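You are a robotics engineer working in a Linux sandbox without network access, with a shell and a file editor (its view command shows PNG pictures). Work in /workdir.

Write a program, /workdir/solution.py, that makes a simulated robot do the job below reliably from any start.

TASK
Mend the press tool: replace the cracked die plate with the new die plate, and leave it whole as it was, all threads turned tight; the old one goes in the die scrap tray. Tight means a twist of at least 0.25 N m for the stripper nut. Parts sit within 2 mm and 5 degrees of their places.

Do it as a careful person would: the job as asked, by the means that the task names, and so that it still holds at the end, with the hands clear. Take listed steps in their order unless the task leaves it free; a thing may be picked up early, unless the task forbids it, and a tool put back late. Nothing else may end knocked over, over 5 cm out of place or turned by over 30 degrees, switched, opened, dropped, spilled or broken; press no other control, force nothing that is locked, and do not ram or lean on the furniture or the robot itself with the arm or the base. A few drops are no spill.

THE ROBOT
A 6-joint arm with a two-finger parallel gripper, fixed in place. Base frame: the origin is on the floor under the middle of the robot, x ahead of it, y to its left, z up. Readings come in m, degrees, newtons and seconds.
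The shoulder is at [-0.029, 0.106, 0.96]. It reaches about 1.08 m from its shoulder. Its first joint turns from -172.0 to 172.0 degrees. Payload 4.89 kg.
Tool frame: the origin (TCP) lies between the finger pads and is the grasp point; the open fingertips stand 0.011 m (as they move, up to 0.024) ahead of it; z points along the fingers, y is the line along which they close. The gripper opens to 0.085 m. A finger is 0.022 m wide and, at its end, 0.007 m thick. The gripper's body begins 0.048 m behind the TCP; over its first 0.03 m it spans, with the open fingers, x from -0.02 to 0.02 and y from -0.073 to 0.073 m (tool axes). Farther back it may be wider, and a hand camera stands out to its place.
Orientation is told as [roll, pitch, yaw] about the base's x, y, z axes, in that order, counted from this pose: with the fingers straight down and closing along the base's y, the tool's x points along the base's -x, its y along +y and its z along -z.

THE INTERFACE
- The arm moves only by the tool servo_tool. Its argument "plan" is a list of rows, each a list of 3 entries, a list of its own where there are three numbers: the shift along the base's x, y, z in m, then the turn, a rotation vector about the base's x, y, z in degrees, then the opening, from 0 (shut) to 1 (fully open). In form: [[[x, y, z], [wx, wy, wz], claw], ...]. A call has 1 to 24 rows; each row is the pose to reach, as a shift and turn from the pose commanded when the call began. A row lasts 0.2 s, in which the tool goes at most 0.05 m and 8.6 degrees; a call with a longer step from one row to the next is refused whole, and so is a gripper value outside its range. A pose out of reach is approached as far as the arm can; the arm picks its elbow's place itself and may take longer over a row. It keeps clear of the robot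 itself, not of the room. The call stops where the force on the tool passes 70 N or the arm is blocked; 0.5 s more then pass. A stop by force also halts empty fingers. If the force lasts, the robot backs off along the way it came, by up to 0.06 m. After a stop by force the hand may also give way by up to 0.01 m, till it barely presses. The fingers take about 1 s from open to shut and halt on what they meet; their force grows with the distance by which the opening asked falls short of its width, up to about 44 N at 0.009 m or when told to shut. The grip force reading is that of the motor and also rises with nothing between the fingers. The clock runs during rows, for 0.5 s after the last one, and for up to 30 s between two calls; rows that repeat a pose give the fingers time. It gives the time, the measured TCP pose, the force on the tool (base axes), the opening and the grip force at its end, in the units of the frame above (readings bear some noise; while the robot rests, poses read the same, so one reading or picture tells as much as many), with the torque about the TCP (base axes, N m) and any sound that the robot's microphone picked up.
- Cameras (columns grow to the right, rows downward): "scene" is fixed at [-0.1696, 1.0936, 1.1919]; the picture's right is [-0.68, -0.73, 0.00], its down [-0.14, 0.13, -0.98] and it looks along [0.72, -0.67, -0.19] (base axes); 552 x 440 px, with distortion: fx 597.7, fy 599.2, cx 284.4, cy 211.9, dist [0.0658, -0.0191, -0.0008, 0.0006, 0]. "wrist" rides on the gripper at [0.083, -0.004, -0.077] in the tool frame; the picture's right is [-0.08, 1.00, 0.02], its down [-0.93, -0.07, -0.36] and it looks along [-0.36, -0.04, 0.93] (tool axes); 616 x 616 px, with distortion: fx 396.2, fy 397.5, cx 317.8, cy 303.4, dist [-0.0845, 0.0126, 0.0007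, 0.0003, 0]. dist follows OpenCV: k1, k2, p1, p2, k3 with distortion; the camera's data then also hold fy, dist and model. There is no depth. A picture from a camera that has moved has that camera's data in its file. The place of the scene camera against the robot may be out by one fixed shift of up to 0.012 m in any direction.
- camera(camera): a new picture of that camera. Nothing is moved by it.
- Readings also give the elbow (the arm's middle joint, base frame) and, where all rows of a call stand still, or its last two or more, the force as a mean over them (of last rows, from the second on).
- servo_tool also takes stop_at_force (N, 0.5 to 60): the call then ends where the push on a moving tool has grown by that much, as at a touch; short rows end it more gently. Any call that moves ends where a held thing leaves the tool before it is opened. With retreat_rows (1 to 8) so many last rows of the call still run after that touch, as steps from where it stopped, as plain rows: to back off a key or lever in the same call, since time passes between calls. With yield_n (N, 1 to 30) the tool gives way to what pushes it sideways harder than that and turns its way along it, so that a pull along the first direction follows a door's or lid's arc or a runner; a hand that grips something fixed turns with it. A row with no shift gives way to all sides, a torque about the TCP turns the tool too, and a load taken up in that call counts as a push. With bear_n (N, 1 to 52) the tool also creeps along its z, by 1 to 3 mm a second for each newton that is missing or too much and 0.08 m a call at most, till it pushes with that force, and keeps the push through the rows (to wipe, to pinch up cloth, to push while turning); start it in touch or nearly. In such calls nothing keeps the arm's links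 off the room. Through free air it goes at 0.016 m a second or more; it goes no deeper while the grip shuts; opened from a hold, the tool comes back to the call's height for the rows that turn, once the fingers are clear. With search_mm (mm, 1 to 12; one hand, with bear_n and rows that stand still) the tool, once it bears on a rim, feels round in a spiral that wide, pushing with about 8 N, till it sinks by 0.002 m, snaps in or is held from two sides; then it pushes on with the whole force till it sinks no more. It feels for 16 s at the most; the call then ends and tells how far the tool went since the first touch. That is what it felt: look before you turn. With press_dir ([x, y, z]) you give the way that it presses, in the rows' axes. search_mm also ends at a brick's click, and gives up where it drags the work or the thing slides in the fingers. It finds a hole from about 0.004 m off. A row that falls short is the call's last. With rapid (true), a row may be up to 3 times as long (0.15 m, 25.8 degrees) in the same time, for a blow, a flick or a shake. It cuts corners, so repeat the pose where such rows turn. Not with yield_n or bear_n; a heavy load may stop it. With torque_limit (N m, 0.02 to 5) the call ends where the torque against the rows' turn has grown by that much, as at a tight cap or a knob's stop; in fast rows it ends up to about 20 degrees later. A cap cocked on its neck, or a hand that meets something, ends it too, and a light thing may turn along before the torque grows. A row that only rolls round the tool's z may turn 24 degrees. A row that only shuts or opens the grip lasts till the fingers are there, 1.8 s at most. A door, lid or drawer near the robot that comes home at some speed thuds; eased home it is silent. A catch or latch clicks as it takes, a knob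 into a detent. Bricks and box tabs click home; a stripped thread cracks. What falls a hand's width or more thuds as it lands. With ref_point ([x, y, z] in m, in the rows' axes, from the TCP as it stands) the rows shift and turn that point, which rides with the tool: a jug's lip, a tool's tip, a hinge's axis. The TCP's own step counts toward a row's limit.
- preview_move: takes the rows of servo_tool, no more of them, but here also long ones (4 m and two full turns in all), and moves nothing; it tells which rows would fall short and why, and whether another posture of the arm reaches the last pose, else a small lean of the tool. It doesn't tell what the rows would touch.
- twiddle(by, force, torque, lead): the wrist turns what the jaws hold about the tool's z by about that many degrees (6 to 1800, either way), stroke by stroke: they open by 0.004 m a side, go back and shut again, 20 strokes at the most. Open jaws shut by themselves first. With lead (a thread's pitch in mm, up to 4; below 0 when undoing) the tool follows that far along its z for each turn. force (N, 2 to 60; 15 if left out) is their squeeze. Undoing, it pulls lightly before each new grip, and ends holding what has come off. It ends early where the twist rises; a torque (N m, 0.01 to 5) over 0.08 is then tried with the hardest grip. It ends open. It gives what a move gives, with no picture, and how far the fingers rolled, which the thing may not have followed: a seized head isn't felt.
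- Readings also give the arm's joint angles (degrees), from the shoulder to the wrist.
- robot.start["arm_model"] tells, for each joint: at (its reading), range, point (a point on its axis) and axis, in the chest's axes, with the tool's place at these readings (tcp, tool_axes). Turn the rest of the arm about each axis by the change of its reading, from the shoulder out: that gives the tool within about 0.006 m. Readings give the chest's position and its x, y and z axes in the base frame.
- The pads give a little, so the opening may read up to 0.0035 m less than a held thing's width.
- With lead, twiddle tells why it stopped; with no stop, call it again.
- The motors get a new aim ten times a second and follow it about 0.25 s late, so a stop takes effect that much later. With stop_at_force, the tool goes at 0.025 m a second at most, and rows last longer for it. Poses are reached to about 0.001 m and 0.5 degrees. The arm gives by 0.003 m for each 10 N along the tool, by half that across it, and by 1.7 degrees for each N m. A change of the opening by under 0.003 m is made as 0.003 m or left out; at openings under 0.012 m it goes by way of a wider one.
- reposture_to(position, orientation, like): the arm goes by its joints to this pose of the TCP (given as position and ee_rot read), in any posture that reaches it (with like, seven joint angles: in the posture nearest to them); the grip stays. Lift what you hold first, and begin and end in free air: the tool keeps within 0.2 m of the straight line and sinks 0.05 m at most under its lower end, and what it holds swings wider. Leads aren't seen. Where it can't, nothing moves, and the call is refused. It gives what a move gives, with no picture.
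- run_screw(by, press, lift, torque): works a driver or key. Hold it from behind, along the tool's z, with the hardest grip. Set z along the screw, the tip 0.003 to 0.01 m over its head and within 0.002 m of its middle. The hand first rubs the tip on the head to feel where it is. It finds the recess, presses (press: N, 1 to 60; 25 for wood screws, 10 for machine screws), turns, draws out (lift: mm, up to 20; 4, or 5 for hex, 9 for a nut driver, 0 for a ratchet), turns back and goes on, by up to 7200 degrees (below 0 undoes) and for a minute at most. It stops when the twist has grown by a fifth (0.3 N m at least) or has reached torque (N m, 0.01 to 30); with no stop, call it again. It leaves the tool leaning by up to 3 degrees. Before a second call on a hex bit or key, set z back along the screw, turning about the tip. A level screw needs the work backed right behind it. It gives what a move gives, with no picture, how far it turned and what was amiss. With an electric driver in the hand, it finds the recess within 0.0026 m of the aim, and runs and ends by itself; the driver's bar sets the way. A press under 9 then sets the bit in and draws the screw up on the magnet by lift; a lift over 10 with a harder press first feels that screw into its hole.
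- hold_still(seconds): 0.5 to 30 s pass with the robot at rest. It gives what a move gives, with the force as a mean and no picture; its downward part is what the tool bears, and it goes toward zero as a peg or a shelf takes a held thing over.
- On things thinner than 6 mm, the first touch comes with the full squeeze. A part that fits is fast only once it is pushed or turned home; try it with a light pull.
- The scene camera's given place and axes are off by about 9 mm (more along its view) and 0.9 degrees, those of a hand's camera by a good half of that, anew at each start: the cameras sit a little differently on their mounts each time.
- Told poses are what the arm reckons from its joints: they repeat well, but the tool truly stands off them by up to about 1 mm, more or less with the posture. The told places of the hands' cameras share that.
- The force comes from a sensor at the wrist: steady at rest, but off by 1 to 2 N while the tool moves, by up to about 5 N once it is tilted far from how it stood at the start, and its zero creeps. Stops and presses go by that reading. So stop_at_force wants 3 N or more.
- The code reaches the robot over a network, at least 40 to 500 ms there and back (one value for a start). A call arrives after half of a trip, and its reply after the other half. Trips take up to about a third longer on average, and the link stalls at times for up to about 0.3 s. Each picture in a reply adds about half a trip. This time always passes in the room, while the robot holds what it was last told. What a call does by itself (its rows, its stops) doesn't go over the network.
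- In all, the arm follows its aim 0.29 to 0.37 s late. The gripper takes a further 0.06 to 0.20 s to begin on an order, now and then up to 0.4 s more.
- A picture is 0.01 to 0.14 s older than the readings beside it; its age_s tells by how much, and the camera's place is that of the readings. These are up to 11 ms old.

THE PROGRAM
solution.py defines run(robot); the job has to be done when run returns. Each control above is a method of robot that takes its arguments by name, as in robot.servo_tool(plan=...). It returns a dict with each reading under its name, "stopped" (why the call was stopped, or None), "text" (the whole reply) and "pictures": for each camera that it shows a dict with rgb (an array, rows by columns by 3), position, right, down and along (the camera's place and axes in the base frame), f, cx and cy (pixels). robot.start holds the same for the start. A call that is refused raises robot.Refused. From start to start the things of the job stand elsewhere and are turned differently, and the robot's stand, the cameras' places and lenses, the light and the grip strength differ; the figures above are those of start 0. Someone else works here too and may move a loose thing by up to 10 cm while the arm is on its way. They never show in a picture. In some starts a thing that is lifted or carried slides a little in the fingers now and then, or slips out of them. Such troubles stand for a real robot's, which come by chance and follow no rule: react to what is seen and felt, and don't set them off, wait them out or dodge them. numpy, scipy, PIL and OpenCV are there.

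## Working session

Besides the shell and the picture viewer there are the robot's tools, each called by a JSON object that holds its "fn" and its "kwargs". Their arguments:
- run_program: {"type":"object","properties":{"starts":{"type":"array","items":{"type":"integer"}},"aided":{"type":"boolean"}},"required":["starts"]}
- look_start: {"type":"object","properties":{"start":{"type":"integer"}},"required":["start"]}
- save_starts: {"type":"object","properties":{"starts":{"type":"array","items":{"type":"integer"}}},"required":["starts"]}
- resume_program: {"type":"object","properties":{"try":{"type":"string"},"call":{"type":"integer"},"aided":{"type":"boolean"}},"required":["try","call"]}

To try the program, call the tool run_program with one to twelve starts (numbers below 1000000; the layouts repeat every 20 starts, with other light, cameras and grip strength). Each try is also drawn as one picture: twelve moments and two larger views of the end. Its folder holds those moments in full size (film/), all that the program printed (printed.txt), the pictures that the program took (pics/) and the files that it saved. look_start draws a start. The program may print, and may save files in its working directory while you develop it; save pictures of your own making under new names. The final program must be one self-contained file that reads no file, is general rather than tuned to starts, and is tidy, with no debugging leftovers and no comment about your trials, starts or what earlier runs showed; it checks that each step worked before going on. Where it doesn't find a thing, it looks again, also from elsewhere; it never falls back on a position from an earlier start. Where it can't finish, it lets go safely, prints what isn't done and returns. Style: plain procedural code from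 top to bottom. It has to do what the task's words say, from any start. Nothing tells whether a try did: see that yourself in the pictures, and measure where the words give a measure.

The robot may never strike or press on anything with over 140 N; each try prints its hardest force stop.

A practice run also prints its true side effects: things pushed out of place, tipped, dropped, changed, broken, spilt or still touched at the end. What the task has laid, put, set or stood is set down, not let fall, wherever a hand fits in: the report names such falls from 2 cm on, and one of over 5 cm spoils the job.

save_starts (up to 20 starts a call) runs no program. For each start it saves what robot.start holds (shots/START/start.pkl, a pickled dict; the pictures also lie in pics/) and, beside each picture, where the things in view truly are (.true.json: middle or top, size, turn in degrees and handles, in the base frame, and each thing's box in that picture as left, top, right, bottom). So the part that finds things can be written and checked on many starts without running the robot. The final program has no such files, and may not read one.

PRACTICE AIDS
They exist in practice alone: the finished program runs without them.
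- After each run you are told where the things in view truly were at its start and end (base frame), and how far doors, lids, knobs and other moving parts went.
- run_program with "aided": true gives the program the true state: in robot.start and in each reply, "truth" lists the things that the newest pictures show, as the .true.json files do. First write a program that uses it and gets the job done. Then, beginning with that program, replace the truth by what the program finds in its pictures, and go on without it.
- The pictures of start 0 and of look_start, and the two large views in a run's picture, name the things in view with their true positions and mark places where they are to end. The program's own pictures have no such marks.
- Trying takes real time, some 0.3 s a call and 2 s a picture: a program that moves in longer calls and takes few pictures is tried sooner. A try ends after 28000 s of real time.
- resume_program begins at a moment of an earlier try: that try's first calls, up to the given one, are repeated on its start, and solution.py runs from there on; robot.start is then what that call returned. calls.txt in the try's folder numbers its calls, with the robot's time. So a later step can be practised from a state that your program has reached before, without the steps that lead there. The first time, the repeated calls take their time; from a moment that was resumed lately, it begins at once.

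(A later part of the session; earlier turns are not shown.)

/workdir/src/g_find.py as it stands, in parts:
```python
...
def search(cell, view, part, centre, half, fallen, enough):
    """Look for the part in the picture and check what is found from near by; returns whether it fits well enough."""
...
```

```bash
cd /workdir && cat > dev/tr.py <<'E'
import pickle,sys,numpy as np
np.set_printoptions(precision=1,suppress=True,linewidth=200)
run=sys.argv[1]; names=sys.argv[4:] or ['nut','stripper plate']
for n in range(int(sys.argv[2]),int(sys.argv[3])+1):
    d=pickle.load(open(f'/workdir/runs/{run}/v%03d.pkl'%n,'rb')); h=d['view']['hand']
    print(n,'H',h[:3,3]*1000,round(np.degrees(np.arctan2(h[1,0],h[0,0]))),' | '.join('%s %s y%.0f t%.1f'%(t['name'][-9:],np.array(t['centre'])*1000,t['yaw'],t.get('tilt',-1)) for t in d['truth'] if any(k in t['name'] for k in names) and 'centre' in t))
E
python dev/tr.py 012_start3 15 29; grep -h "twiddle {'by': -" runs/012*/log.txt | grep -E "torque asked|still held" | sed -E 's/.*by.: (-[0-9]+).*F (\[[^]]*\]) M (\[[^]]*\]) o ([0-9.]+) (.{25}).* (-[0-9.]+) $/\1 \2 \3 \5 \6/' | head -60; grep -A12 "^def unscrew" src_v1/i_handle.py
```

```text
15 H [878.5 128.1 939. ] 88 per plate [879. 129. 800.] y-93 t0.0 | ipper nut [880. 161. 815.] y-92 t0.0 | ipper nut [877.  96. 815.] y-92 t0.0
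16 H [877.   95.7 836.7] -69 per plate [879. 129. 800.] y-92 t0.0 | ipper nut [880. 161. 815.] y-92 t0.0 | ipper nut [877.  96. 815.] y-68 t0.0
17 H [877.9  95.6 838.1] 21 per plate [879. 129. 800.] y-92 t0.0 | ipper nut [880. 161. 815.] y-92 t0.0 | ipper nut [877.  96. 818.] y-159 t0.0
18 H [877.8  96.5 840.5] 111 per plate [879. 129. 800.] y-92 t0.0 | ipper nut [880. 161. 815.] y-92 t0.0 | ipper nut [877.  96. 820.] y111 t0.0
19 H [877.5  95.6 842.9] 20 per plate [879. 129. 800.] y-92 t0.0 | ipper nut [880. 161. 815.] y-92 t0.0 | ipper nut [877.  96. 822.] y21 t0.0
20 H [877.6  95.2 844.5] -2 per plate [875. 128. 800.] y-85 t0.0 | ipper nut [872. 161. 815.] y-85 t0.0 | ipper nut [878.  96. 824.] y158 t0.0
21 H [876.6  95.4 845.3] 22 per plate [865. 126. 800.] y-67 t0.0 | ipper nut [853. 157. 815.] y-67 t0.0 | ipper nut [878.  96. 824.] y178 t0.0
22 H [876.2  95.4 845.3] 28 per plate [866. 127. 800.] y-67 t0.0 | ipper nut [853. 157. 815.] y-67 t0.0 | ipper nut [878.  97. 824.] y174 t0.0
23 H [877.2  95.3 845.7] 52 per plate [862. 127. 800.] y-62 t0.0 | ipper nut [846. 156. 815.] y-62 t0.0 | ipper nut [878.  98. 824.] y-176 t0.0
24 H [877.1  96.5 845.8] 59 per plate [856. 123. 800.] y-50 t0.0 | ipper nut [835. 148. 815.] y-50 t0.0 | ipper nut [877.  98. 824.] y-169 t0.0
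25 H [877.2  96.6 845.9] 83 per plate [849. 115. 800.] y-32 t0.0 | ipper nut [821. 132. 815.] y-31 t0.0 | ipper nut [877.  97. 824.] y-146 t0.0
26 H [876.9  96.1 846.1] 90 per plate [846. 108. 800.] y-20 t0.0 | ipper nut [815. 119. 815.] y-20 t0.0 | ipper nut [876.  97. 824.] y-138 t0.0
27 H [877.   95.6 845.6] 114 per plate [843.  97. 800.] y0 t0.0 | ipper nut [810.  97. 815.] y0 t0.0 | ipper nut [876.  97. 824.] y-115 t0.0
28 H [876.5  96.4 845.8] 120 per plate [843.  91. 800.] y10 t0.0 | ipper nut [811.  86. 815.] y10 t0.0 | ipper nut [876.  97. 824.] y-108 t0.0
29 H [875.8  95.8 844.9] 144 per plate [847.  80. 800.] y30 t0.0 | ipper nut [818.  63. 815.] y30 t0.0 | ipper nut [875.  96. 824.] y-85 t0.0
-630 [0.3, -0.5, -0.6] [0.07, 0.05, -0.01] it has come off its threa -520.0
-630 [0.4, 0.3, -0.8] [-0.06, 0.06, -0.03] it has come off its threa -520.0
-630 [0.4, 0.0, -0.5] [0.01, 0.04, -0.02] it has come off its threa -290.0
-630 [0.0, 0.1, -0.1] [0.0, -0.01, -0.04] it has come off its threa -320.0
-630 [0.1, -0.4, -0.2] [0.08, 0.02, -0.03] it has come off its threa -140.0
-630 [0.6, 0.3, -0.3] [-0.04, 0.09, -0.03] it has come off its threa -320.0
-630 [0.0, 0.0, 0.1] [0.02, 0.01, -0.03] it has come off its threa -210.0
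-630 [0.6, 0.3, 0.3] [-0.01, 0.1, -0.02] it has come off its threa -150.0
-630 [0.3, -0.2, -0.1] [0.05, 0.07, -0.02] it has come off its threa -210.0
-630 [0.0, 0.2, -0.7] [-0.03, -0.01, 0.0] it has come off its threa -250.0
-630 [0.5, -0.2, -1.1] [0.05, 0.05, -0.01] it has come off its threa -250.0
-630 [-0.7, 0.2, -0.6] [-0.04, -0.1, -0.02] it has come off its threa -500.0
-630 [-0.6, 0.2, -0.8] [-0.03, -0.09, -0.01] it has come off its threa -500.0
-630 [-0.7, -0.2, -0.6] [0.06, -0.1, 0.0] it has come off its threa -500.0
-630 [-0.2, 0.0, -0.6] [0.02, -0.04, 0.02] it has come off its threa -500.0
-630 [-0.3, 0.0, -1.3] [0.0, -0.03, -0.02] it has come off its threa -520.0
-630 [-0.2, 0.2, -0.8] [-0.02, -0.02, -0.01] it has come off its threa -520.0
-630 [-0.1, 0.8, -1.3] [-0.12, 0.0, -0.01] it has come off its threa -230.0
-630 [0.3, 0.1, -1.3] [-0.01, 0.01, -0.03] it has come off its threa -230.0
-630 [0.2, 0.0, 1.1] [-0.02, 0.04, -0.03] the twist at the wrist ro -498.0
-630 [0.2, -0.3, 0.8] [0.02, 0.04, -0.02] the twist at the wrist ro -6.0
-630 [0.1, -0.7, 1.2] [0.09, 0.03, -0.02] the twist at the wrist ro -7.0
-630 [0.4, 0.0, 0.7] [-0.01, 0.06, -0.03] the twist at the wrist ro -7.0
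-630 [0.4, -0.1, 0.8] [-0.01, 0.07, -0.02] the twist at the wrist ro -6.0
-630 [0.0, -0.7, 1.3] [0.08, 0.0, -0.01] the twist at the wrist ro -7.0
-630 [0.5, -0.4, 1.8] [0.03, 0.09, -0.02] the twist at the wrist ro -6.0
-630 [0.4, 0.0, 2.0] [-0.02, 0.08, -0.02] the twist at the wrist ro -178.0
[200|956]   * twiddle {'by': -630, 'force': 45, 'torque': 0.3, 'lead': -1.25} [0.8189, 0.0633, 0.8433] [-0.1, 0.4, 4.6] F [0.2, 0.0, 1.8] M [-0.02, 0.04, -0.03] o 0.037 the twist at the wrist rose to the torque asked for  0.0 
-630 [0.2, -0.3, 1.4] [0.02, 0.04, -0.02] the twist at the wrist ro -6.0
-630 [0.3, -0.5, 1.7] [0.06, 0.08, -0.02] the twist at the wrist ro -7.0
-630 [0.3, -0.5, 1.5] [0.05, 0.06, -0.03] the twist at the wrist ro -7.0
-630 [0.8, -0.1, 1.7] [-0.01, 0.13, -0.02] the twist at the wrist ro -6.0
-630 [0.4, -0.3, 1.6] [0.04, 0.07, -0.01] the twist at the wrist ro -1.0
-630 [0.6, -0.3, 1.9] [0.02, 0.1, -0.02] the twist at the wrist ro -6.0
-630 [0.3, -0.3, 1.4] [0.03, 0.06, -0.02] the twist at the wrist ro -7.0
-630 [0.4, -0.8, 1.7] [0.09, 0.08, -0.01] the twist at the wrist ro -6.0
-630 [-0.1, -0.3, 1.0] [0.02, 0.0, -0.01] the twist at the wrist ro -7.0
-630 [-0.2, -0.5, 1.2] [0.04, -0.02, 0.0] the twist at the wrist ro -1.0
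-630 [-0.2, -0.5, 1.4] [0.05, -0.01, -0.01] the twist at the wrist ro -6.0
-630 [0.5, -0.3, 1.3] [0.02, 0.09, 0.0] the twist at the wrist ro -26.0
-630 [0.1, 0.2, 1.6] [-0.05, 0.04, -0.02] the twist at the wrist ro -7.0
-630 [0.0, -0.3, 1.5] [0.01, 0.03, -0.01] the twist at the wrist ro -1.0
-630 [0.3, 0.2, 1.4] [-0.06, 0.07, -0.01] the twist at the wrist ro -1.0
-630 [0.2, -0.1, -0.7] [-0.02, 0.02, 0.01] it has come off its threa -300.0
-630 [-0.3, -0.3, -0.8] [0.01, -0.03, 0.0] it has come off its threa -240.0
-630 [-0.6, 0.0, -0.3] [0.01, -0.09, -0.01] the twist at the wrist ro -7.0
-630 [-0.5, 0.0, -0.3] [0.0, -0.08, -0.01] the twist at the wrist ro -1.0
-630 [-0.9, 0.4, 0.5] [-0.05, -0.12, 0.0] the twist at the wrist ro -7.0
[114|434]   * twiddle {'by': -630, 'force': 45, 'torque': 0.3, 'lead': -1.25} [0.6551, 0.3974, 0.841] [0.0, -0.2, 136.2] F [-0.6, 0.3, -0.1] M [-0.04, -0.08, -0.01] o 0.038 the twist at the wrist rose to the torque asked for  0.0 
-630 [-0.6, 0.6, 0.1] [-0.08, -0.08, -0.01] the twist at the wrist ro -7.0
-630 [-0.7, 0.2, 0.2] [-0.03, -0.11, -0.02] the twist at the wrist ro -1.0
-630 [-0.8, 0.3, 0.1] [-0.05, -0.11, 0.0] the twist at the wrist ro -1.0
-630 [-0.9, 0.6, -0.1] [-0.08, -0.14, -0.01] the twist at the wrist ro -1.0
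-630 [-1.0, 0.9, -0.4] [-0.13, -0.15, -0.01] the twist at the wrist ro -6.0
-630 [-0.7, 0.4, 0.0] [-0.05, -0.1, -0.02] the twist at the wrist ro -1.0
-630 [0.0, 0.9, 0.1] [-0.11, -0.01, -0.01] the twist at the wrist ro -1.0
-630 [-0.8, 0.8, 0.0] [-0.11, -0.12, 0.0] the twist at the wrist ro -1.0
-630 [-0.2, 0.2, -0.3] [-0.02, -0.04, -0.02] the twist at the wrist ro -1.0
-630 [-0.8, 0.6, -0.5] [-0.08, -0.13, -0.02] it has come off its threa -541.0
-630 [-0.1, 0.4, -0.4] [-0.03, -0.03, -0.01] it has come off its threa -140.0
def unscrew(cell, nut):
    for _ in range(6):
        turn_nut(cell, nut, -1, 1.5)
        if cell.loaded:
            return
    raise Mishap("it does not come off its stud")


def screw_on(cell, nut):
    for _ in range(6):
        if "torque asked" in turn_nut(cell, nut, 1, TIGHT_TWIST):
            return
    raise Mishap("it does not come tight")
```

```bash
cd /workdir && sed -n '/done stripper plate press/,$p' runs/012_start17/log.txt | cut -c1-250 | head -24; echo; sed -n '/done stripper plate press/,$p' runs/012_start0/log.txt | cut -c1-250 | head -22
```

```text
[273|976] bring =========== done stripper plate press (0.7s)
[273|976] follow v59 die shoe True 0.86 [780.84 443.19 741.6 ] y-97.7 t0.0 (0.0s)
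[275|981] follow v60 left nut True 0.99 [629.06 515.18 741.6 ] y172.1 t0.0 (0.0s)
[275|981] best_grip left nut [629.06 515.18 770.69] y-7.9 t0.0 hold [ -0.    -0.   -29.09] y-180.0 t0.0 0.022 False (0.1s)
[280|991] gripped left nut 0.782 [-0.45 -0.04 -0.  ]
[281|992] pick left nut 0.022 54.8 (0.1s)
[284|999] hold left nut 0.918 True [0.   0.   0.36] [-0.  0.  0.]
[284|999] follow v62 die shoe True 0.784 [780.38 442.46 741.6 ] y-97.9 t0.0 (0.0s)
[287|1003] align [ 0.3  -0.85 -0.1 ] [ 0.34  0.26 -0.14] (0.0s)
[288|1005]   * servo_tool {'stop_at_force': 6} [0.7842, 0.4711, 0.8271] [0.1, 0.1, 82.4] F [-0.3, 0.3, 0.0] M [-0.03, -0.08, 0.02] o 0.022 stopped in row 7: the force on the tool changed by as much as was asked; the commanded pos   
[288|1005] lower left nut 7.107 goal [784.28 470.7  791.26] y82.1 t0.0 (0.0s)
[290|1009]   * servo_tool {'stop_at_force': 6} [0.7842, 0.471, 0.827] [0.1, 0.0, 82.3] F [-0.3, 0.5, 0.5] M [-0.06, -0.02, -0.02] o 0.022 stopped in row 5: the force on the tool changed by as much as was asked; the commanded pos   
[291|1011]   * servo_tool {'bear_n': 8, 'torque_limit': 0.15} [0.7843, 0.4708, 0.8267] [0.2, 0.0, -7.5] F [-0.8, -0.9, 7.2] M [0.01, 0.08, 0.02] o 0.022    
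[293|1014]   * servo_tool {'stop_at_force': 6} [0.7843, 0.4708, 0.8267] [0.2, 0.0, -7.6] F [-0.3, -0.1, -0.2] M [0.02, -0.02, -0.01] o 0.022 stopped in row 5: the force on the tool changed by as much as was asked; the commanded pos   
[294|1032]   * servo_tool {'bear_n': 8, 'search_mm': 3} [0.7825, 0.474, 0.8264] [-0.1, -0.1, -8.3] F [-0.9, -5.3, 8.1] M [0.03, -0.13, 0.01] o 0.022    [-0.0019, 0.0031, -0.0002]
[296|1035]   * servo_tool {'stop_at_force': 6} [0.7826, 0.4744, 0.8264] [-0.1, -0.1, -7.9] F [0.7, -2.0, -0.2] M [-0.07, -0.06, 0.0] o 0.022 stopped in row 4: the force on the tool changed by as much as was asked; the commanded pos   
[297|1037]   * servo_tool {'bear_n': 8, 'torque_limit': 0.15} [0.7824, 0.4743, 0.8261] [0.1, 0.0, -97.6] F [3.2, -5.4, 6.2] M [0.01, 0.35, 0.03] o 0.022    
[298|1039] MISHAP left nut its thread does not catch
[299|1041]   * servo_tool {'stop_at_force': 20} [0.7806, 0.4755, 0.8261] [0.1, -0.1, -97.7] F [0.1, -2.6, -11.9] M [-0.01, 0.06, 0.02] o 0.022    
[300|1045]   * servo_tool {} [0.6319, 0.5169, 0.836] [1.5, 0.9, -98.3] F [10.0, -5.4, 45.4] M [-0.06, 0.25, 0.05] o 0.022    
[301|1046]   * servo_tool {'stop_at_force': 6} [0.6321, 0.5178, 0.8361] [1.4, 0.8, -98.3] F [-0.7, -0.5, -19.0] M [-0.05, 0.02, -0.03] o 0.022 stopped in row 2: the force on the tool changed by as much as was asked; the commanded pos   
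[307|1061] follow v63 left nut False 0.082 [781.82 475.14 797.27] y-97.7 t0.2 (0.0s)
[307|1061] search v63 left nut (True, 0.8300000000000001) False False [781.82 475.14 797.27] y-97.7 t0.2 (2.8s)
[311|1075] near 65 left nut [0.44] 0.174 [692.19 439.48 746.57] 180.0

[265|938] bring =========== done stripper plate press (0.8s)
[265|938] follow v59 die shoe True 0.9 [754.57 397.41 742.3 ] y-103.0 t0.0 (0.1s)
[267|942] follow v60 left nut True 0.989 [670.52 508.92 742.3 ] y166.9 t0.0 (0.0s)
[267|942] best_grip left nut [670.52 508.92 771.78] y-13.1 t0.0 hold [ -0.    -0.   -29.48] y-180.0 t0.0 0.023 False (0.1s)
[273|953] align [-0.22  0.38  0.22] [-0.24 -0.15 -0.2 ] (0.0s)
[275|955] gripped left nut 0.787 [-0.68 -0.2  -0.  ]
[276|956] pick left nut 0.023 44.2 (0.1s)
[278|961] hold left nut 0.882 True [ 0.   -0.   -0.07] [-0.  0. -0.]
[278|961] follow v62 die shoe True 0.746 [754.71 397.74 742.3 ] y-103.1 t0.0 (0.1s)
[281|965] align [-0.23  0.45  0.4 ] [-0.17 -0.27 -0.05] (0.0s)
[282|967]   * servo_tool {'stop_at_force': 6} [0.7609, 0.4277, 0.8325] [-0.2, 0.0, 76.9] F [0.9, 0.0, 1.5] M [0.05, 0.12, -0.01] o 0.022 stopped in row 8: the force on the tool changed by as much as was asked; the commanded pos   
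[282|967] lower left nut 9.331 goal [761.37 426.44 793.63] y76.9 t0.0 (0.0s)
[284|971]   * servo_tool {'stop_at_force': 6} [0.7609, 0.4272, 0.8328] [-0.3, 0.1, 76.9] F [0.6, 0.1, 1.1] M [-0.01, 0.05, 0.01] o 0.022 stopped in row 6: the force on the tool changed by as much as was asked; the commanded pos   
[285|973]   * servo_tool {'bear_n': 8, 'torque_limit': 0.15} [0.7615, 0.4264, 0.8326] [-0.1, -0.6, -12.9] F [-1.1, -4.5, 8.0] M [-0.12, 0.09, 0.02] o 0.022    
[287|976]   * servo_tool {'stop_at_force': 6} [0.7615, 0.4263, 0.8326] [0.0, -0.6, -13.1] F [1.1, -0.5, 0.8] M [0.05, 0.08, 0.02] o 0.022 stopped in row 4: the force on the tool changed by as much as was asked; the commanded pos   
[288|994]   * servo_tool {'bear_n': 8, 'search_mm': 3} [0.7605, 0.4249, 0.8321] [0.3, -1.2, -13.9] F [7.1, -1.4, 7.8] M [0.09, -0.02, 0.01] o 0.022    [-0.0008, -0.0015, -0.0004]
[290|997]   * servo_tool {'stop_at_force': 6} [0.7594, 0.4252, 0.8321] [0.2, -1.1, -13.1] F [2.9, -1.3, 0.3] M [-0.03, 0.04, -0.04] o 0.022 stopped in row 4: the force on the tool changed by as much as was asked; the commanded pos   
[291|999]   * servo_tool {'bear_n': 8, 'torque_limit': 0.15} [0.7585, 0.4249, 0.8318] [1.1, 0.3, -103.2] F [2.2, -2.3, 7.9] M [-0.03, 0.37, 0.01] o 0.022    
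[292|1001] MISHAP left nut its thread does not catch
[293|1002]   * servo_tool {'stop_at_force': 20} [0.7577, 0.4249, 0.8317] [1.1, 0.3, -103.3] F [4.0, -0.1, -11.8] M [0.04, 0.04, 0.01] o 0.022    
[294|1004]   * servo_tool {} [0.7294, 0.4326, 0.8503] [1.4, 0.4, -103.3] F [0.6, -0.3, 0.1] M [0.06, 0.09, 0.0] o 0.0 stopped in row 4: the held thing left the tool; the commanded pose is now the measured one   
[300|1018] follow v63 left nut False 0.101 [730.11 433.34 820.77] y-103.3 t1.5 (0.0s)
```

```bash
cd /workdir && sed -n '286,302p' runs/012_start17/calls.txt | cut -c1-300; ls runs/012_start17 | grep -v pkl; for s in 7 18 8 9 10 12 16 4 6; do echo == $s; grep -A3 "lower .* nut [5-9]" runs/012_start$s/log.txt | grep -v "^--" | grep -v "follow\|on stud" | cut -c1-170; done
```

```text
286 1002.1 s servo_tool
287 1003.3 s servo_tool
288 1005.3 s servo_tool
289 1007.3 s servo_tool
290 1008.9 s servo_tool
291 1010.9 s servo_tool
292 1012.9 s servo_tool
293 1014.5 s servo_tool
294 1031.9 s servo_tool
295 1033.9 s servo_tool
296 1035.3 s servo_tool
297 1037.3 s servo_tool
298 1039.3 s servo_tool
299 1040.8 s servo_tool
300 1045.1 s servo_tool
301 1046.2 s servo_tool
302 1048.7 s servo_tool
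calls.txt
film
film.png
log.txt
pics
printed.txt
solution.py
== 7
[295|983] lower left nut 7.663 goal [793.11 141.63 789.6 ] y78.1 t0.0 (0.0s)
[297|987]   * servo_tool {'stop_at_force': 6} [0.7935, 0.1426, 0.828] [0.4, 0.2, 77.7] F [-0.1, -0.2, 0.6] M [0.01, -0.02, 0.01] o 0.025 stopped in row 5: the force on th
[298|989]   * servo_tool {'bear_n': 8, 'torque_limit': 0.15} [0.794, 0.1414, 0.8276] [0.0, 0.2, -12.3] F [-1.5, -2.8, 7.2] M [0.38, -0.09, 0.02] o 0.025    
[300|992]   * servo_tool {'stop_at_force': 6} [0.7939, 0.1415, 0.8276] [-0.2, 0.2, -12.3] F [1.6, -2.9, 0.2] M [-0.02, 0.0, 0.0] o 0.025 stopped in row 4: the force on th
[335|1204] lower right nut 7.246 goal [779.62  78.58 789.6 ] y-102.0 t0.0 (0.0s)
[337|1208]   * servo_tool {'stop_at_force': 6} [0.7781, 0.0786, 0.8275] [-0.1, -0.5, -101.9] F [0.0, -0.1, 0.6] M [-0.01, 0.0, 0.01] o 0.024 stopped in row 5: the force o
[338|1210]   * servo_tool {'bear_n': 8, 'torque_limit': 0.15} [0.7782, 0.0783, 0.8272] [-0.1, -0.3, -179.6] F [-2.8, -0.5, 8.2] M [0.62, 0.21, 0.04] o 0.024    
[340|1213]   * servo_tool {'stop_at_force': 6} [0.7782, 0.0783, 0.8272] [-0.1, -0.3, -179.7] F [1.5, -1.1, -0.7] M [0.25, 0.2, 0.01] o 0.024 stopped in row 4: the force o
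== 18
[346|1343] lower left nut 8.636 goal [782.94 512.91 793.3 ] y103.5 t0.0 (0.0s)
[348|1347]   * servo_tool {'stop_at_force': 6} [0.7828, 0.5127, 0.8314] [0.1, 0.3, 103.6] F [1.0, 0.1, -5.4] M [-0.14, 0.08, -0.01] o 0.023 stopped in row 4: the force on
[349|1350]   * servo_tool {'bear_n': 8, 'torque_limit': 0.15} [0.7829, 0.5126, 0.8311] [-0.2, 0.0, 13.5] F [-4.3, -2.5, 8.4] M [-0.14, 0.16, 0.02] o 0.023    
[351|1354]   * servo_tool {'stop_at_force': 6} [0.7829, 0.5126, 0.8311] [-0.2, 0.0, 13.7] F [0.2, 0.4, -1.0] M [-0.11, 0.11, -0.02] o 0.023 stopped in row 4: the force on
[394|1636] lower right nut 9.484 goal [796.4  453.81 793.3 ] y103.4 t0.0 (0.0s)
[396|1640]   * servo_tool {'stop_at_force': 6} [0.7958, 0.455, 0.8324] [0.0, 0.0, 103.2] F [-0.4, -0.1, -0.7] M [0.0, 0.02, 0.0] o 0.023 stopped in row 4: the force on th
[397|1642]   * servo_tool {'bear_n': 8, 'torque_limit': 0.15} [0.7966, 0.4544, 0.8321] [-0.2, -0.3, 13.5] F [-1.1, -2.6, 7.5] M [-0.12, 0.1, 0.01] o 0.023    
[399|1646]   * servo_tool {'stop_at_force': 6} [0.7966, 0.4544, 0.8321] [-0.2, -0.3, 13.5] F [0.4, 0.3, -0.5] M [-0.09, 0.0, -0.05] o 0.023 stopped in row 4: the force on
== 8
[312|1007] lower left nut 6.654 goal [676.64 483.28 789.48] y77.4 t0.0 (0.0s)
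[313|1009]   * servo_tool {'stop_at_force': 7} [0.6776, 0.4834, 0.826] [-0.1, 0.1, 77.3] F [0.0, -0.7, -0.7] M [0.06, -0.01, 0.04] o 0.023 stopped in row 4: the force on 
[314|1064]   * twiddle {'by': 810, 'force': 45, 'torque': 0.36, 'lead': 1.25} [0.6763, 0.4829, 0.8238] [-0.3, 0.5, -12.4] F [-0.3, -0.1, -0.1] M [-0.02, -0.03, 0.01] o 0.
[350|1221] lower right nut 5.814 goal [663.69 425.26 789.48] y77.4 t0.0 (0.0s)
[352|1224]   * servo_tool {'stop_at_force': 6} [0.6638, 0.4251, 0.8204] [0.1, -0.7, 77.1] F [-0.1, -0.6, 0.0] M [0.1, -0.04, 0.02] o 0.022 stopped in row 5: the force on 
[353|1226]   * servo_tool {'bear_n': 8, 'torque_limit': 0.15} [0.6633, 0.4257, 0.8197] [0.3, -0.2, -12.7] F [-4.7, -0.2, 7.9] M [-0.3, -0.25, 0.05] o 0.022    
[354|1229]   * servo_tool {'stop_at_force': 7} [0.6634, 0.4256, 0.8197] [0.4, 0.1, -12.7] F [-1.7, 1.5, -0.6] M [-0.11, -0.04, 0.01] o 0.022 stopped in row 6: the force o
== 9
[325|1103] lower left nut 8.661 goal [529.61 600.29 788.05] y-69.9 t0.0 (0.0s)
[327|1107]   * servo_tool {'stop_at_force': 6} [0.5298, 0.6006, 0.827] [-0.1, -0.2, -70.2] F [-0.8, 0.2, 0.4] M [-0.09, -0.09, 0.03] o 0.024 stopped in row 4: the force o
[328|1109]   * servo_tool {'bear_n': 8, 'torque_limit': 0.15} [0.5301, 0.6005, 0.8268] [-0.1, -0.2, -133.5] F [-1.9, -1.3, 7.5] M [-0.14, 0.0, 0.04] o 0.024    
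[330|1112]   * servo_tool {'stop_at_force': 6} [0.5301, 0.6005, 0.8268] [-0.1, -0.2, -133.5] F [-0.9, 0.1, -0.5] M [-0.08, -0.03, 0.0] o 0.024 stopped in row 5: the force
[367|1366] lower right nut 8.91 goal [551.65 539.75 788.05] y110.1 t0.0 (0.0s)
[369|1369]   * servo_tool {'stop_at_force': 6} [0.5511, 0.5404, 0.8274] [-0.2, -0.1, 109.8] F [-0.2, 0.6, -0.2] M [-0.08, 0.0, 0.03] o 0.024 stopped in row 4: the force o
[370|1372]   * servo_tool {'bear_n': 8, 'torque_limit': 0.15} [0.5512, 0.5403, 0.8271] [0.0, -0.3, 20.2] F [-1.5, -1.1, 7.9] M [-0.13, 0.12, 0.05] o 0.024    
[372|1375]   * servo_tool {'stop_at_force': 6} [0.5513, 0.5403, 0.8271] [0.0, -0.2, 20.2] F [0.4, 0.4, -0.2] M [-0.3, -0.21, 0.02] o 0.024 stopped in row 5: the force on 
== 10
[308|1123] lower left nut 8.084 goal [803.34 285.1  799.1 ] y68.5 t0.0 (0.0s)
[310|1126]   * servo_tool {'stop_at_force': 6} [0.8031, 0.2844, 0.8363] [0.1, 0.0, 68.6] F [1.0, -0.4, 0.1] M [0.06, 0.11, 0.0] o 0.022 stopped in row 5: the force on the
[311|1128]   * servo_tool {'bear_n': 8, 'torque_limit': 0.15} [0.8029, 0.2847, 0.836] [0.1, 0.1, -21.4] F [-1.1, -0.6, 7.6] M [0.04, 0.11, 0.03] o 0.022    
[313|1132]   * servo_tool {'stop_at_force': 6} [0.8029, 0.2847, 0.836] [0.1, 0.1, -21.5] F [0.2, -0.6, -0.2] M [0.06, 0.06, 0.0] o 0.022 stopped in row 5: the force on th
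[354|1401] lower right nut 8.584 goal [781.48 230.61 799.1 ] y68.7 t0.0 (0.0s)
[356|1405]   * servo_tool {'stop_at_force': 6} [0.7815, 0.231, 0.837] [0.1, 0.2, 68.9] F [0.9, -0.2, -0.1] M [0.0, 0.12, 0.03] o 0.022 stopped in row 5: the force on the 
[357|1407]   * servo_tool {'bear_n': 8, 'torque_limit': 0.15} [0.7816, 0.2306, 0.8367] [0.0, 0.0, -21.3] F [-3.4, -3.0, 8.0] M [0.06, 0.21, 0.05] o 0.022    
[359|1410]   * servo_tool {'stop_at_force': 6} [0.7816, 0.2306, 0.8367] [0.1, 0.0, -21.3] F [-0.1, -0.8, -0.9] M [0.04, 0.15, 0.01] o 0.022 stopped in row 4: the force on
== 12
[295|994] lower left nut 8.15 goal [754.85 315.72 789.13] y-95.2 t0.0 (0.0s)
[297|998]   * servo_tool {'stop_at_force': 6} [0.7549, 0.3153, 0.8271] [-0.3, 0.2, -95.4] F [-1.0, 0.6, -0.2] M [-0.1, -0.17, 0.0] o 0.023 stopped in row 5: the force on 
[298|1000]   * servo_tool {'bear_n': 8, 'torque_limit': 0.15} [0.7548, 0.3153, 0.8269] [-0.3, 0.0, -161.0] F [-3.7, -0.4, 7.5] M [0.04, -0.25, 0.02] o 0.023    
[300|1003]   * servo_tool {'stop_at_force': 6} [0.7548, 0.3154, 0.8269] [-0.4, -0.1, -161.0] F [-1.8, 0.2, -0.5] M [0.01, -0.16, 0.01] o 0.023 stopped in row 4: the force
[336|1255] lower right nut 8.233 goal [748.98 255.14 789.13] y84.8 t0.0 (0.0s)
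[338|1258]   * servo_tool {'stop_at_force': 6} [0.7487, 0.2557, 0.8272] [0.4, 0.0, 84.8] F [-0.7, 0.1, -0.2] M [-0.03, -0.15, 0.02] o 0.023 stopped in row 5: the force on
[339|1260]   * servo_tool {'bear_n': 8, 'torque_limit': 0.15} [0.7488, 0.2554, 0.8269] [0.2, 0.3, -5.3] F [-3.9, -1.5, 7.7] M [0.22, -0.3, 0.01] o 0.023    
[341|1264]   * servo_tool {'stop_at_force': 6} [0.7489, 0.2556, 0.8269] [-0.1, 0.5, -5.4] F [-2.4, -1.0, -0.7] M [0.3, -0.16, 0.02] o 0.023 stopped in row 4: the force on
== 16
[322|1060] lower left nut 9.401 goal [777.91 172.06 800.31] y-101.7 t0.0 (0.0s)
[324|1063]   * servo_tool {'stop_at_force': 6} [0.7775, 0.1721, 0.8402] [0.1, 0.2, -101.7] F [-0.7, 0.9, 0.5] M [-0.02, -0.11, 0.02] o 0.024 stopped in row 5: the force o
[325|1065]   * servo_tool {'bear_n': 8, 'torque_limit': 0.15} [0.778, 0.1717, 0.8399] [-0.2, 0.0, -172.4] F [0.4, 2.2, 7.3] M [-0.22, -0.06, 0.02] o 0.024    
[327|1069]   * servo_tool {'stop_at_force': 6} [0.7779, 0.1717, 0.8399] [-0.1, 0.1, -172.5] F [-0.1, 0.8, 0.0] M [-0.09, -0.07, 0.0] o 0.024 stopped in row 4: the force o
[363|1316] lower right nut 9.782 goal [764.3  108.5  800.31] y78.6 t0.0 (0.0s)
[365|1320]   * servo_tool {'stop_at_force': 6} [0.7647, 0.1094, 0.8403] [-0.2, 0.1, 78.6] F [-0.3, 0.7, 0.9] M [-0.05, -0.04, 0.01] o 0.024 stopped in row 5: the force on
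[366|1322]   * servo_tool {'bear_n': 8, 'torque_limit': 0.15} [0.765, 0.1085, 0.8398] [-0.2, -0.3, -11.5] F [-1.3, -2.0, 5.8] M [0.0, -0.14, 0.03] o 0.024    
[367|1324]   * servo_tool {'stop_at_force': 7} [0.765, 0.1085, 0.8399] [-0.1, -0.3, -11.5] F [-0.9, 0.0, 0.0] M [-0.03, -0.17, -0.01] o 0.024 stopped in row 6: the force 
== 4
[380|1298] lower left nut 6.087 goal [765.6  128.51 787.48] y-84.0 t0.0 (0.0s)
[382|1302]   * servo_tool {'stop_at_force': 6} [0.766, 0.1278, 0.823] [-0.1, 0.1, -84.2] F [-0.3, 0.1, 0.6] M [-0.07, 0.01, 0.03] o 0.022 stopped in row 5: the force on t
[383|1304]   * servo_tool {'bear_n': 8, 'torque_limit': 0.15} [0.7662, 0.1275, 0.8227] [0.0, 0.2, -173.8] F [-2.6, 0.0, 7.8] M [-0.06, 0.01, 0.04] o 0.022    
[385|1308]   * servo_tool {'stop_at_force': 6} [0.7663, 0.1275, 0.8227] [0.0, 0.2, -173.9] F [-1.4, 0.2, -0.5] M [-0.06, -0.11, 0.0] o 0.022 stopped in row 5: the force o
[433|1579] lower right nut 7.461 goal [758.07  72.63 787.48] y83.0 t0.0 (0.0s)
[435|1583]   * servo_tool {'stop_at_force': 6} [0.7579, 0.0738, 0.8243] [0.0, 0.2, 82.7] F [-0.7, -0.1, 0.5] M [-0.01, -0.08, -0.01] o 0.022 stopped in row 5: the force o
[436|1586]   * servo_tool {'bear_n': 8, 'torque_limit': 0.15} [0.7579, 0.0738, 0.824] [-0.1, 0.1, -7.0] F [-3.0, 0.5, 8.4] M [-0.1, -0.04, 0.02] o 0.022    
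[438|1590]   * servo_tool {'stop_at_force': 6} [0.7579, 0.0738, 0.824] [-0.1, 0.1, -7.0] F [-0.7, 0.5, -0.1] M [-0.13, -0.04, -0.02] o 0.022 stopped in row 5: the force o
== 6
[618|1912] lower left nut 7.247 goal [637.49 462.69 802.57] y-75.6 t0.0 (0.0s)
[620|1915]   * servo_tool {'stop_at_force': 6} [0.6378, 0.4613, 0.8408] [0.1, 0.1, -75.7] F [-0.8, 0.4, 1.0] M [-0.07, -0.05, 0.0] o 0.026 stopped in row 4: the force on 
[621|1917]   * servo_tool {'bear_n': 8, 'torque_limit': 0.15} [0.6368, 0.4616, 0.8403] [-0.1, 0.0, -147.3] F [-5.6, 1.2, 7.0] M [-0.11, -0.05, -0.01] o 0.026    
[622|1918]   * servo_tool {'stop_at_force': 7} [0.6369, 0.4616, 0.8402] [-0.3, -0.1, -147.3] F [-0.4, 0.7, 1.0] M [-0.12, -0.08, -0.02] o 0.026 stopped in row 6: the forc
[700|2360] lower left nut 5.544 goal [638.11 461.86 802.57] y104.6 t0.0 (0.0s)
[702|2364]   * servo_tool {'stop_at_force': 6} [0.6377, 0.4619, 0.8389] [0.1, -0.1, 104.3] F [0.0, 0.7, 1.2] M [-0.06, 0.03, 0.02] o 0.025 stopped in row 6: the force on 
[703|2365]   * servo_tool {'bear_n': 8, 'torque_limit': 0.15} [0.6375, 0.462, 0.8386] [0.2, 0.0, 14.6] F [-6.4, -1.9, 8.0] M [-0.09, -0.01, 0.02] o 0.025    
[705|2369]   * servo_tool {'stop_at_force': 6} [0.6375, 0.462, 0.8386] [0.2, -0.1, 14.7] F [-1.1, 0.8, 1.4] M [-0.07, -0.04, -0.01] o 0.025 stopped in row 5: the force on
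[743|2574] lower right nut 7.132 goal [654.43 397.34 802.57] y104.5 t0.0 (0.0s)
[745|2577]   * servo_tool {'stop_at_force': 6} [0.6544, 0.3983, 0.8407] [0.1, 0.1, 104.2] F [-0.6, 0.4, 2.0] M [-0.01, -0.08, 0.03] o 0.025 stopped in row 4: the force on
[746|2579]   * servo_tool {'bear_n': 8, 'torque_limit': 0.15} [0.6546, 0.3982, 0.8403] [0.0, 0.2, 14.3] F [-2.8, -1.8, 8.5] M [0.19, -0.14, 0.04] o 0.025    
[747|2581]   * servo_tool {'stop_at_force': 7} [0.6547, 0.3982, 0.8403] [-0.1, 0.3, 14.5] F [-1.7, -2.4, 1.3] M [0.2, -0.07, 0.01] o 0.025 stopped in row 6: the force on 
```

```bash
cd /workdir && cat runs/010_start7/log.txt | cut -c1-200 | head -50; ls dev
```

```text
allS0.png
allS1.png
allW0.png
allW1.png
build.py
cal0.pkl
cal5.pkl
dv.py
e1.py
e2.py
e3.py
e4.py
e5.py
ed.py
lib0.py
lint.py
m.png
mont.py
mp.py
ortho.py
t1.py
t10.py
t11.py
t12.py
t13.py
t14.py
t15.py
t16.py
t2.py
t3.py
t4.py
t5.py
t6.py
t7.py
t8.py
t9.py
tr.py
wrap.pycat: runs/010_start7/log.txt: No such file or directory
```

```bash
cd /workdir && cat > dev/t17.py <<'E'
import glob,re
for f in sorted(glob.glob('runs/009*/log.txt')+glob.glob('runs/012*/log.txt')):
    s=open(f).read(); sc=re.search(r'calibrate .*t0.0 ([\d.]+)',s); out=[]; cur=[]
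    for l in s.splitlines():
        m=re.search(r"twiddle \{'by': -.*\] \[[^\]]*, (\S+)\] F .* o [\d.]+ (.*?) +(-?[\d.]+) *$",l)
        if m:
            cur.append((float(m[3]),m[2][:6]))
            if 'come off' in l: out.append(cur); cur=[]
    if cur: out.append(cur)
    print(f[5:-8],sc and sc[1],[(round(sum(a for a,_ in c)),len(c),round(c[-1][0])) for c in out])
E
python dev/t17.py; grep -n "twiddle\|MISHAP\|on stud\|follow" runs/012_start6/log.txt | sed -n 6,32p | cut -c1-230;  python dev/tr.py 012_start6 15 24
```

```text
009_start1 0.977 [(-2780, 4, -540), (-2610, 4, -360)]
009_start11 1.012 [(-2070, 3, -540), (-2070, 3, -540)]
009_start13 0.975 [(-2610, 4, -360), (-2620, 4, -360)]
009_start14 1.035 [(-2600, 4, -360), (-2790, 4, -540)]
009_start15 1.055 [(-2950, 4, -720), (-2950, 4, -720)]
009_start17 0.92 []
009_start18 0.958 [(-2590, 4, -360), (-2590, 4, -360)]
009_start19 0.95 [(-2410, 4, -180), (-2410, 4, -180)]
009_start3 1.053 [(-2400, 3, -720), (-2410, 4, -180)]
009_start4 0.933 []
009_start5 0.916 [(-2620, 4, -360), (-2620, 4, -360)]
009_start7 1.037 [(-2410, 4, -180), (-2230, 3, -720), (-431, 2, 0)]
012_start0 0.95 [(-2434, 5, -520), (-2434, 5, -520), (-314, 2, -290), (-344, 2, -320), (-212, 4, -140), (-2330, 9, -320), (-864, 3, -210), (-174, 2, -150), (-234, 2, -210)]
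012_start10 0.933 [(-2794, 6, -250), (-2794, 6, -250)]
012_start12 0.969 [(-2414, 5, -500), (-2414, 5, -500)]
012_start16 1.008 [(-2414, 5, -500), (-2414, 5, -500)]
012_start17 0.92 [(-2434, 5, -520), (-2434, 5, -520)]
012_start18 0.959 [(-2774, 6, -230), (-2774, 6, -230)]
012_start3 1.051 [(-5868, 58, -24)]
012_start4 0.931 [(-2214, 5, -300), (-2226, 8, -240)]
012_start6 1.062 [(-2826, 32, -541), (-2054, 5, -140), (-1792, 6, -460)]
012_start7 1.035 [(-2225, 5, -311), (-2054, 5, -140)]
012_start8 0.944 [(-2254, 5, -340), (-2264, 5, -350)]
012_start9 1.021 [(-2424, 5, -510), (-2568, 6, -630)]
28:[58|128] follow v15 die shoe True 0.956 [646.29 430.16 745.2 ] y-75.6 t0.0 (0.1s)
29:[58|128] follow v15 right nut True 0.918 [654.5  398.29 802.57] y-75.6 t0.0 (0.0s)
32:[65|145]   * twiddle {'by': -24, 'force': 45, 'torque': 1.5, 'lead': -1.25} [0.655, 0.3978, 0.8339] [0.0, 0.1, 128.5] F [-0.3, -0.1, 0.0] M [0.02, -0.04, -0.02] o 0.038   -24.0 
33:[66|145] follow v16 die shoe True 0.875 [647.1  430.05 745.2 ] y-75.8 t0.0 (0.1s)
34:[66|145] nut on stud 0.748 [0.01 0.03 0.01] [ 0.07 -0.35  0.95]
36:[70|212]   * twiddle {'by': -630, 'force': 45, 'torque': 0.3, 'lead': -1.25} [0.6548, 0.3983, 0.8361] [0.3, -0.2, 38.9] F [-0.8, 0.1, -0.1] M [-0.01, -0.13, -0.01] o 0.038   -630.0 
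37:[71|212] follow v17 die shoe True 0.872 [646.01 429.89 745.2 ] y-75.8 t0.0 (0.1s)
38:[71|212] nut on stud 0.814 [0.01 0.03 2.  ] [0.76 0.12 0.74]
40:[75|270]   * twiddle {'by': -630, 'force': 45, 'torque': 0.3, 'lead': -1.25} [0.6546, 0.3984, 0.8376] [0.3, 0.8, 128.8] F [-0.5, -0.1, 0.5] M [0.02, -0.07, -0.02] o 0.038   -630.0 
41:[76|270] follow v18 die shoe True 0.871 [646.99 430.05 745.2 ] y-75.6 t0.0 (0.1s)
42:[76|270] nut on stud 0.812 [0.01 0.03 4.35] [-0.19  0.05 -0.1 ]
43:[79|337]   * twiddle {'by': -630, 'force': 45, 'torque': 0.3, 'lead': -1.25} [0.655, 0.3983, 0.8402] [0.9, 0.0, 38.5] F [-0.5, -0.1, 0.7] M [0.02, -0.08, 0.0] o 0.038   -630.0 
44:[80|337] follow v19 die shoe True 0.897 [645.65 429.9  745.2 ] y-75.9 t0.0 (0.1s)
45:[80|337] nut on stud 0.82 [0.01 0.03 6.5 ] [1.24 0.55 0.51]
46:[84|354]   * twiddle {'by': -630, 'force': 45, 'torque': 0.3, 'lead': -1.25} [0.6542, 0.3977, 0.8403] [0.2, 0.2, 48.9] F [-0.6, 0.0, -0.3] M [0.01, -0.09, -0.01] o 0.038 the twist at the wrist rose to the torque asked for  -7.0
47:[85|354] follow v20 die shoe True 0.917 [645.49 429.82 745.2 ] y-75.8 t0.0 (0.1s)
48:[85|354] nut on stud 0.863 [0.01 0.03 6.57] [ 0.37 -0.15  0.47]
50:[89|364]   * twiddle {'by': -24, 'force': 45, 'torque': 1.5, 'lead': -1.25} [0.6539, 0.3971, 0.8404] [0.1, 0.3, 73.4] F [-0.4, 0.1, -0.5] M [-0.01, -0.06, 0.0] o 0.037   -24.0 
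51:[90|364] follow v21 die shoe True 0.873 [645.88 429.55 745.2 ] y-75.7 t0.0 (0.1s)
52:[90|364] nut on stud 0.86 [0.01 0.03 6.54] [-0.07 -0.77  0.52]
54:[94|381]   * twiddle {'by': -630, 'force': 45, 'torque': 0.3, 'lead': -1.25} [0.6541, 0.397, 0.8388] [0.1, 0.4, 76.5] F [-0.5, 0.0, -0.3] M [0.0, -0.08, -0.01] o 0.038 the twist at the wrist rose to the torque asked for  -1.0 
55:[95|381] follow v22 die shoe True 0.847 [645.79 429.5  745.2 ] y-75.5 t0.0 (0.1s)
56:[95|381] nut on stud 0.874 [0.01 0.03 6.6 ] [ 0.17 -1.02 -1.02]
57:[99|391]   * twiddle {'by': -24, 'force': 45, 'torque': 1.5, 'lead': -1.25} [0.6543, 0.3984, 0.8399] [0.3, 0.2, 100.9] F [-0.3, -0.2, -0.2] M [0.04, -0.06, 0.0] o 0.038   -24.0 
58:[100|391] follow v23 die shoe True 0.894 [646.24 429.51 745.2 ] y-75.7 t0.0 (0.1s)
59:[100|391] nut on stud 0.84 [0.01 0.03 6.58] [-0.21  0.56  0.15]
61:[104|408]   * twiddle {'by': -630, 'force': 45, 'torque': 0.3, 'lead': -1.25} [0.6547, 0.3968, 0.84] [0.0, 0.4, 107.0] F [-0.9, 0.4, 0.5] M [-0.05, -0.12, 0.0] o 0.038 the twist at the wrist rose to the torque asked for  -7.0 
15 H [646.4 430.8 935.8] 104 per plate [646. 430. 797.] y-75 t0.0 | ipper nut [638. 462. 812.] y-75 t0.0 | ipper nut [655. 398. 812.] y-75 t0.0
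16 H [655.3 397.8 834.3] 129 per plate [646. 430. 797.] y-75 t0.0 | ipper nut [638. 462. 812.] y-75 t0.0 | ipper nut [655. 398. 812.] y-51 t0.0
17 H [654.9 397.9 836.1] 39 per plate [646. 430. 797.] y-75 t0.0 | ipper nut [638. 462. 812.] y-75 t0.0 | ipper nut [655. 398. 815.] y-140 t0.0
18 H [654.9 398.6 837.6] 129 per plate [646. 430. 797.] y-75 t0.0 | ipper nut [638. 462. 812.] y-75 t0.0 | ipper nut [655. 398. 817.] y130 t0.0
19 H [655.2 398.2 840.3] 39 per plate [646. 430. 797.] y-76 t0.0 | ipper nut [638. 462. 812.] y-76 t0.0 | ipper nut [654. 398. 819.] y40 t0.0
20 H [654.1 397.8 840.4] 49 per plate [646. 430. 797.] y-76 t0.0 | ipper nut [638. 462. 812.] y-76 t0.0 | ipper nut [654. 398. 819.] y39 t0.0
21 H [654.1 397.  840.4] 73 per plate [646. 430. 797.] y-76 t0.0 | ipper nut [638. 462. 812.] y-75 t0.0 | ipper nut [654. 398. 819.] y43 t0.0
22 H [654.3 396.8 838.9] 77 per plate [646. 430. 797.] y-76 t0.0 | ipper nut [638. 462. 812.] y-75 t0.0 | ipper nut [654. 398. 819.] y40 t0.0
23 H [654.3 398.3 840.1] 101 per plate [646. 430. 797.] y-76 t0.0 | ipper nut [638. 462. 812.] y-75 t0.0 | ipper nut [654. 398. 819.] y43 t0.0
24 H [654.9 396.8 840.4] 107 per plate [646. 430. 797.] y-76 t0.0 | ipper nut [638. 462. 812.] y-75 t0.0 | ipper nut [654. 398. 819.] y39 t0.0
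```

```bash
cd /workdir
ls runs/011_start7; tail -45 runs/011_start7/solution.py; cat runs/011_start7/printed.txt | cut -c1-200 | head -30
```

```text
calls.txt
film
film.png
printed.txt
solution.py
import numpy as np
from scipy.spatial.transform import Rotation as Ro
def run(robot):
    S={'r':robot.start}
    p0=np.array(S['r']['position']); y0=S['r']['ee_rot'][2]
    print(p0,S['r']['ee_rot'],S['r']['joint angles'][-1],S['r']['contact_force'])
    def R(): return Ro.from_euler('xyz',S['r']['ee_rot'],degrees=True)
    def go(p,yaw=None,n=4,dy=0,**k):
        d=np.array(p)-S['r']['position'] if p is not None else np.zeros(3)
        w=(Ro.from_euler('z',yaw,degrees=True)*R().inv()).as_rotvec(degrees=True) if yaw is not None else np.array([0,0,dy])
        plan=[[(d*(i+1)/n).tolist(),(w*(i+1)/n).tolist(),0] for i in range(n)]
        S['r']=robot.servo_tool(plan=plan+plan[-1:],**k); return S['r']
    def P(): return np.array(S['r']['position'])
    def show(t):
        r=S['r']; print(' ',t,np.round((P()-p0)*1000,1).tolist(),r['contact_force'],(r['stopped'] or '')[17:40])
    def pull(t):
        r=go(P()+[0,0,.004],n=4,stop_at_force=4); show(t); return bool(r['stopped'])
    go(p0+[0,0,.012])
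    for off in [(.6,0),(0,0),(-1.4,0),(2.4,0),(0,3.2),(-3,0),(1,1),(0,-2.5)]:
        print('off',off); q=p0+[off[0]/1000,off[1]/1000,0]
        go(q+[0,0,.008],y0,n=10); go(q+[0,0,.008],y0)
        go(q-[0,0,.012],n=8,stop_at_force=5); show('touch'); t=S['r']['time']
        r=go(None,n=2,bear_n=10,search_mm=4); show('search %.0fs'%(r['time']-t)); print('   ',r['ee_rot'],r.get('heard'),[(k,v) for k,v in r.items() if k not in robot.start and k!='text'],(r['stopped'] or '')[:200])
        c=pull('pull')
        if not c:
            go(q-[0,0,.012],n=8,stop_at_force=5)
            go(None,dy=-90,n=6,bear_n=5,torque_limit=.15); show('turned'); c=pull('pull2')
        if c:
            S['r']=robot.twiddle(by=180,force=45,lead=1.25,torque=.3); show('do %s'%S['r']['fingers rolled'])
            S['r']=robot.twiddle(by=-900,force=45,lead=-1.25,torque=.5); show('undo %s'%S['r']['fingers rolled'])
            if 'still held' not in (S['r']['stopped'] or ''): print(S['r']['stopped']); return
            p0[2]=P()[2]
        go(P()+[0,0,.008])
[0.7803 0.0781 0.8314] [0.0, 0.1, 147.3] -151.7 [-0.4, -0.1, -0.5]
off (0.6, 0)
  touch [0.6, -0.2, -5.4] [-0.7, 0.3, 0.6]  the force on the tool 
  search 7s [0.4, -2.2, -5.6] [-1.0, -3.4, 0.6]  it sank and bears agai
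    [-0.1, 0.1, 147.4] None [('mean force', [-0.64, 0.93, 7.91]), ("joints allow a turn about the tool's z of", [320.0, -20.0]), ('the tool went since the first touch', [-0.0001, -0.0021, -0.0001]), (
  pull [0.6, -1.8, -5.5] [-1.0, -3.1, 0.2]  the force on the tool 
  do 180.0 [0.4, -0.3, -6.3] [-0.1, 0.4, 0.3] 
  undo -777.0 [0.3, -2.5, -3.3] [-0.1, 0.0, 0.4] 
None
```

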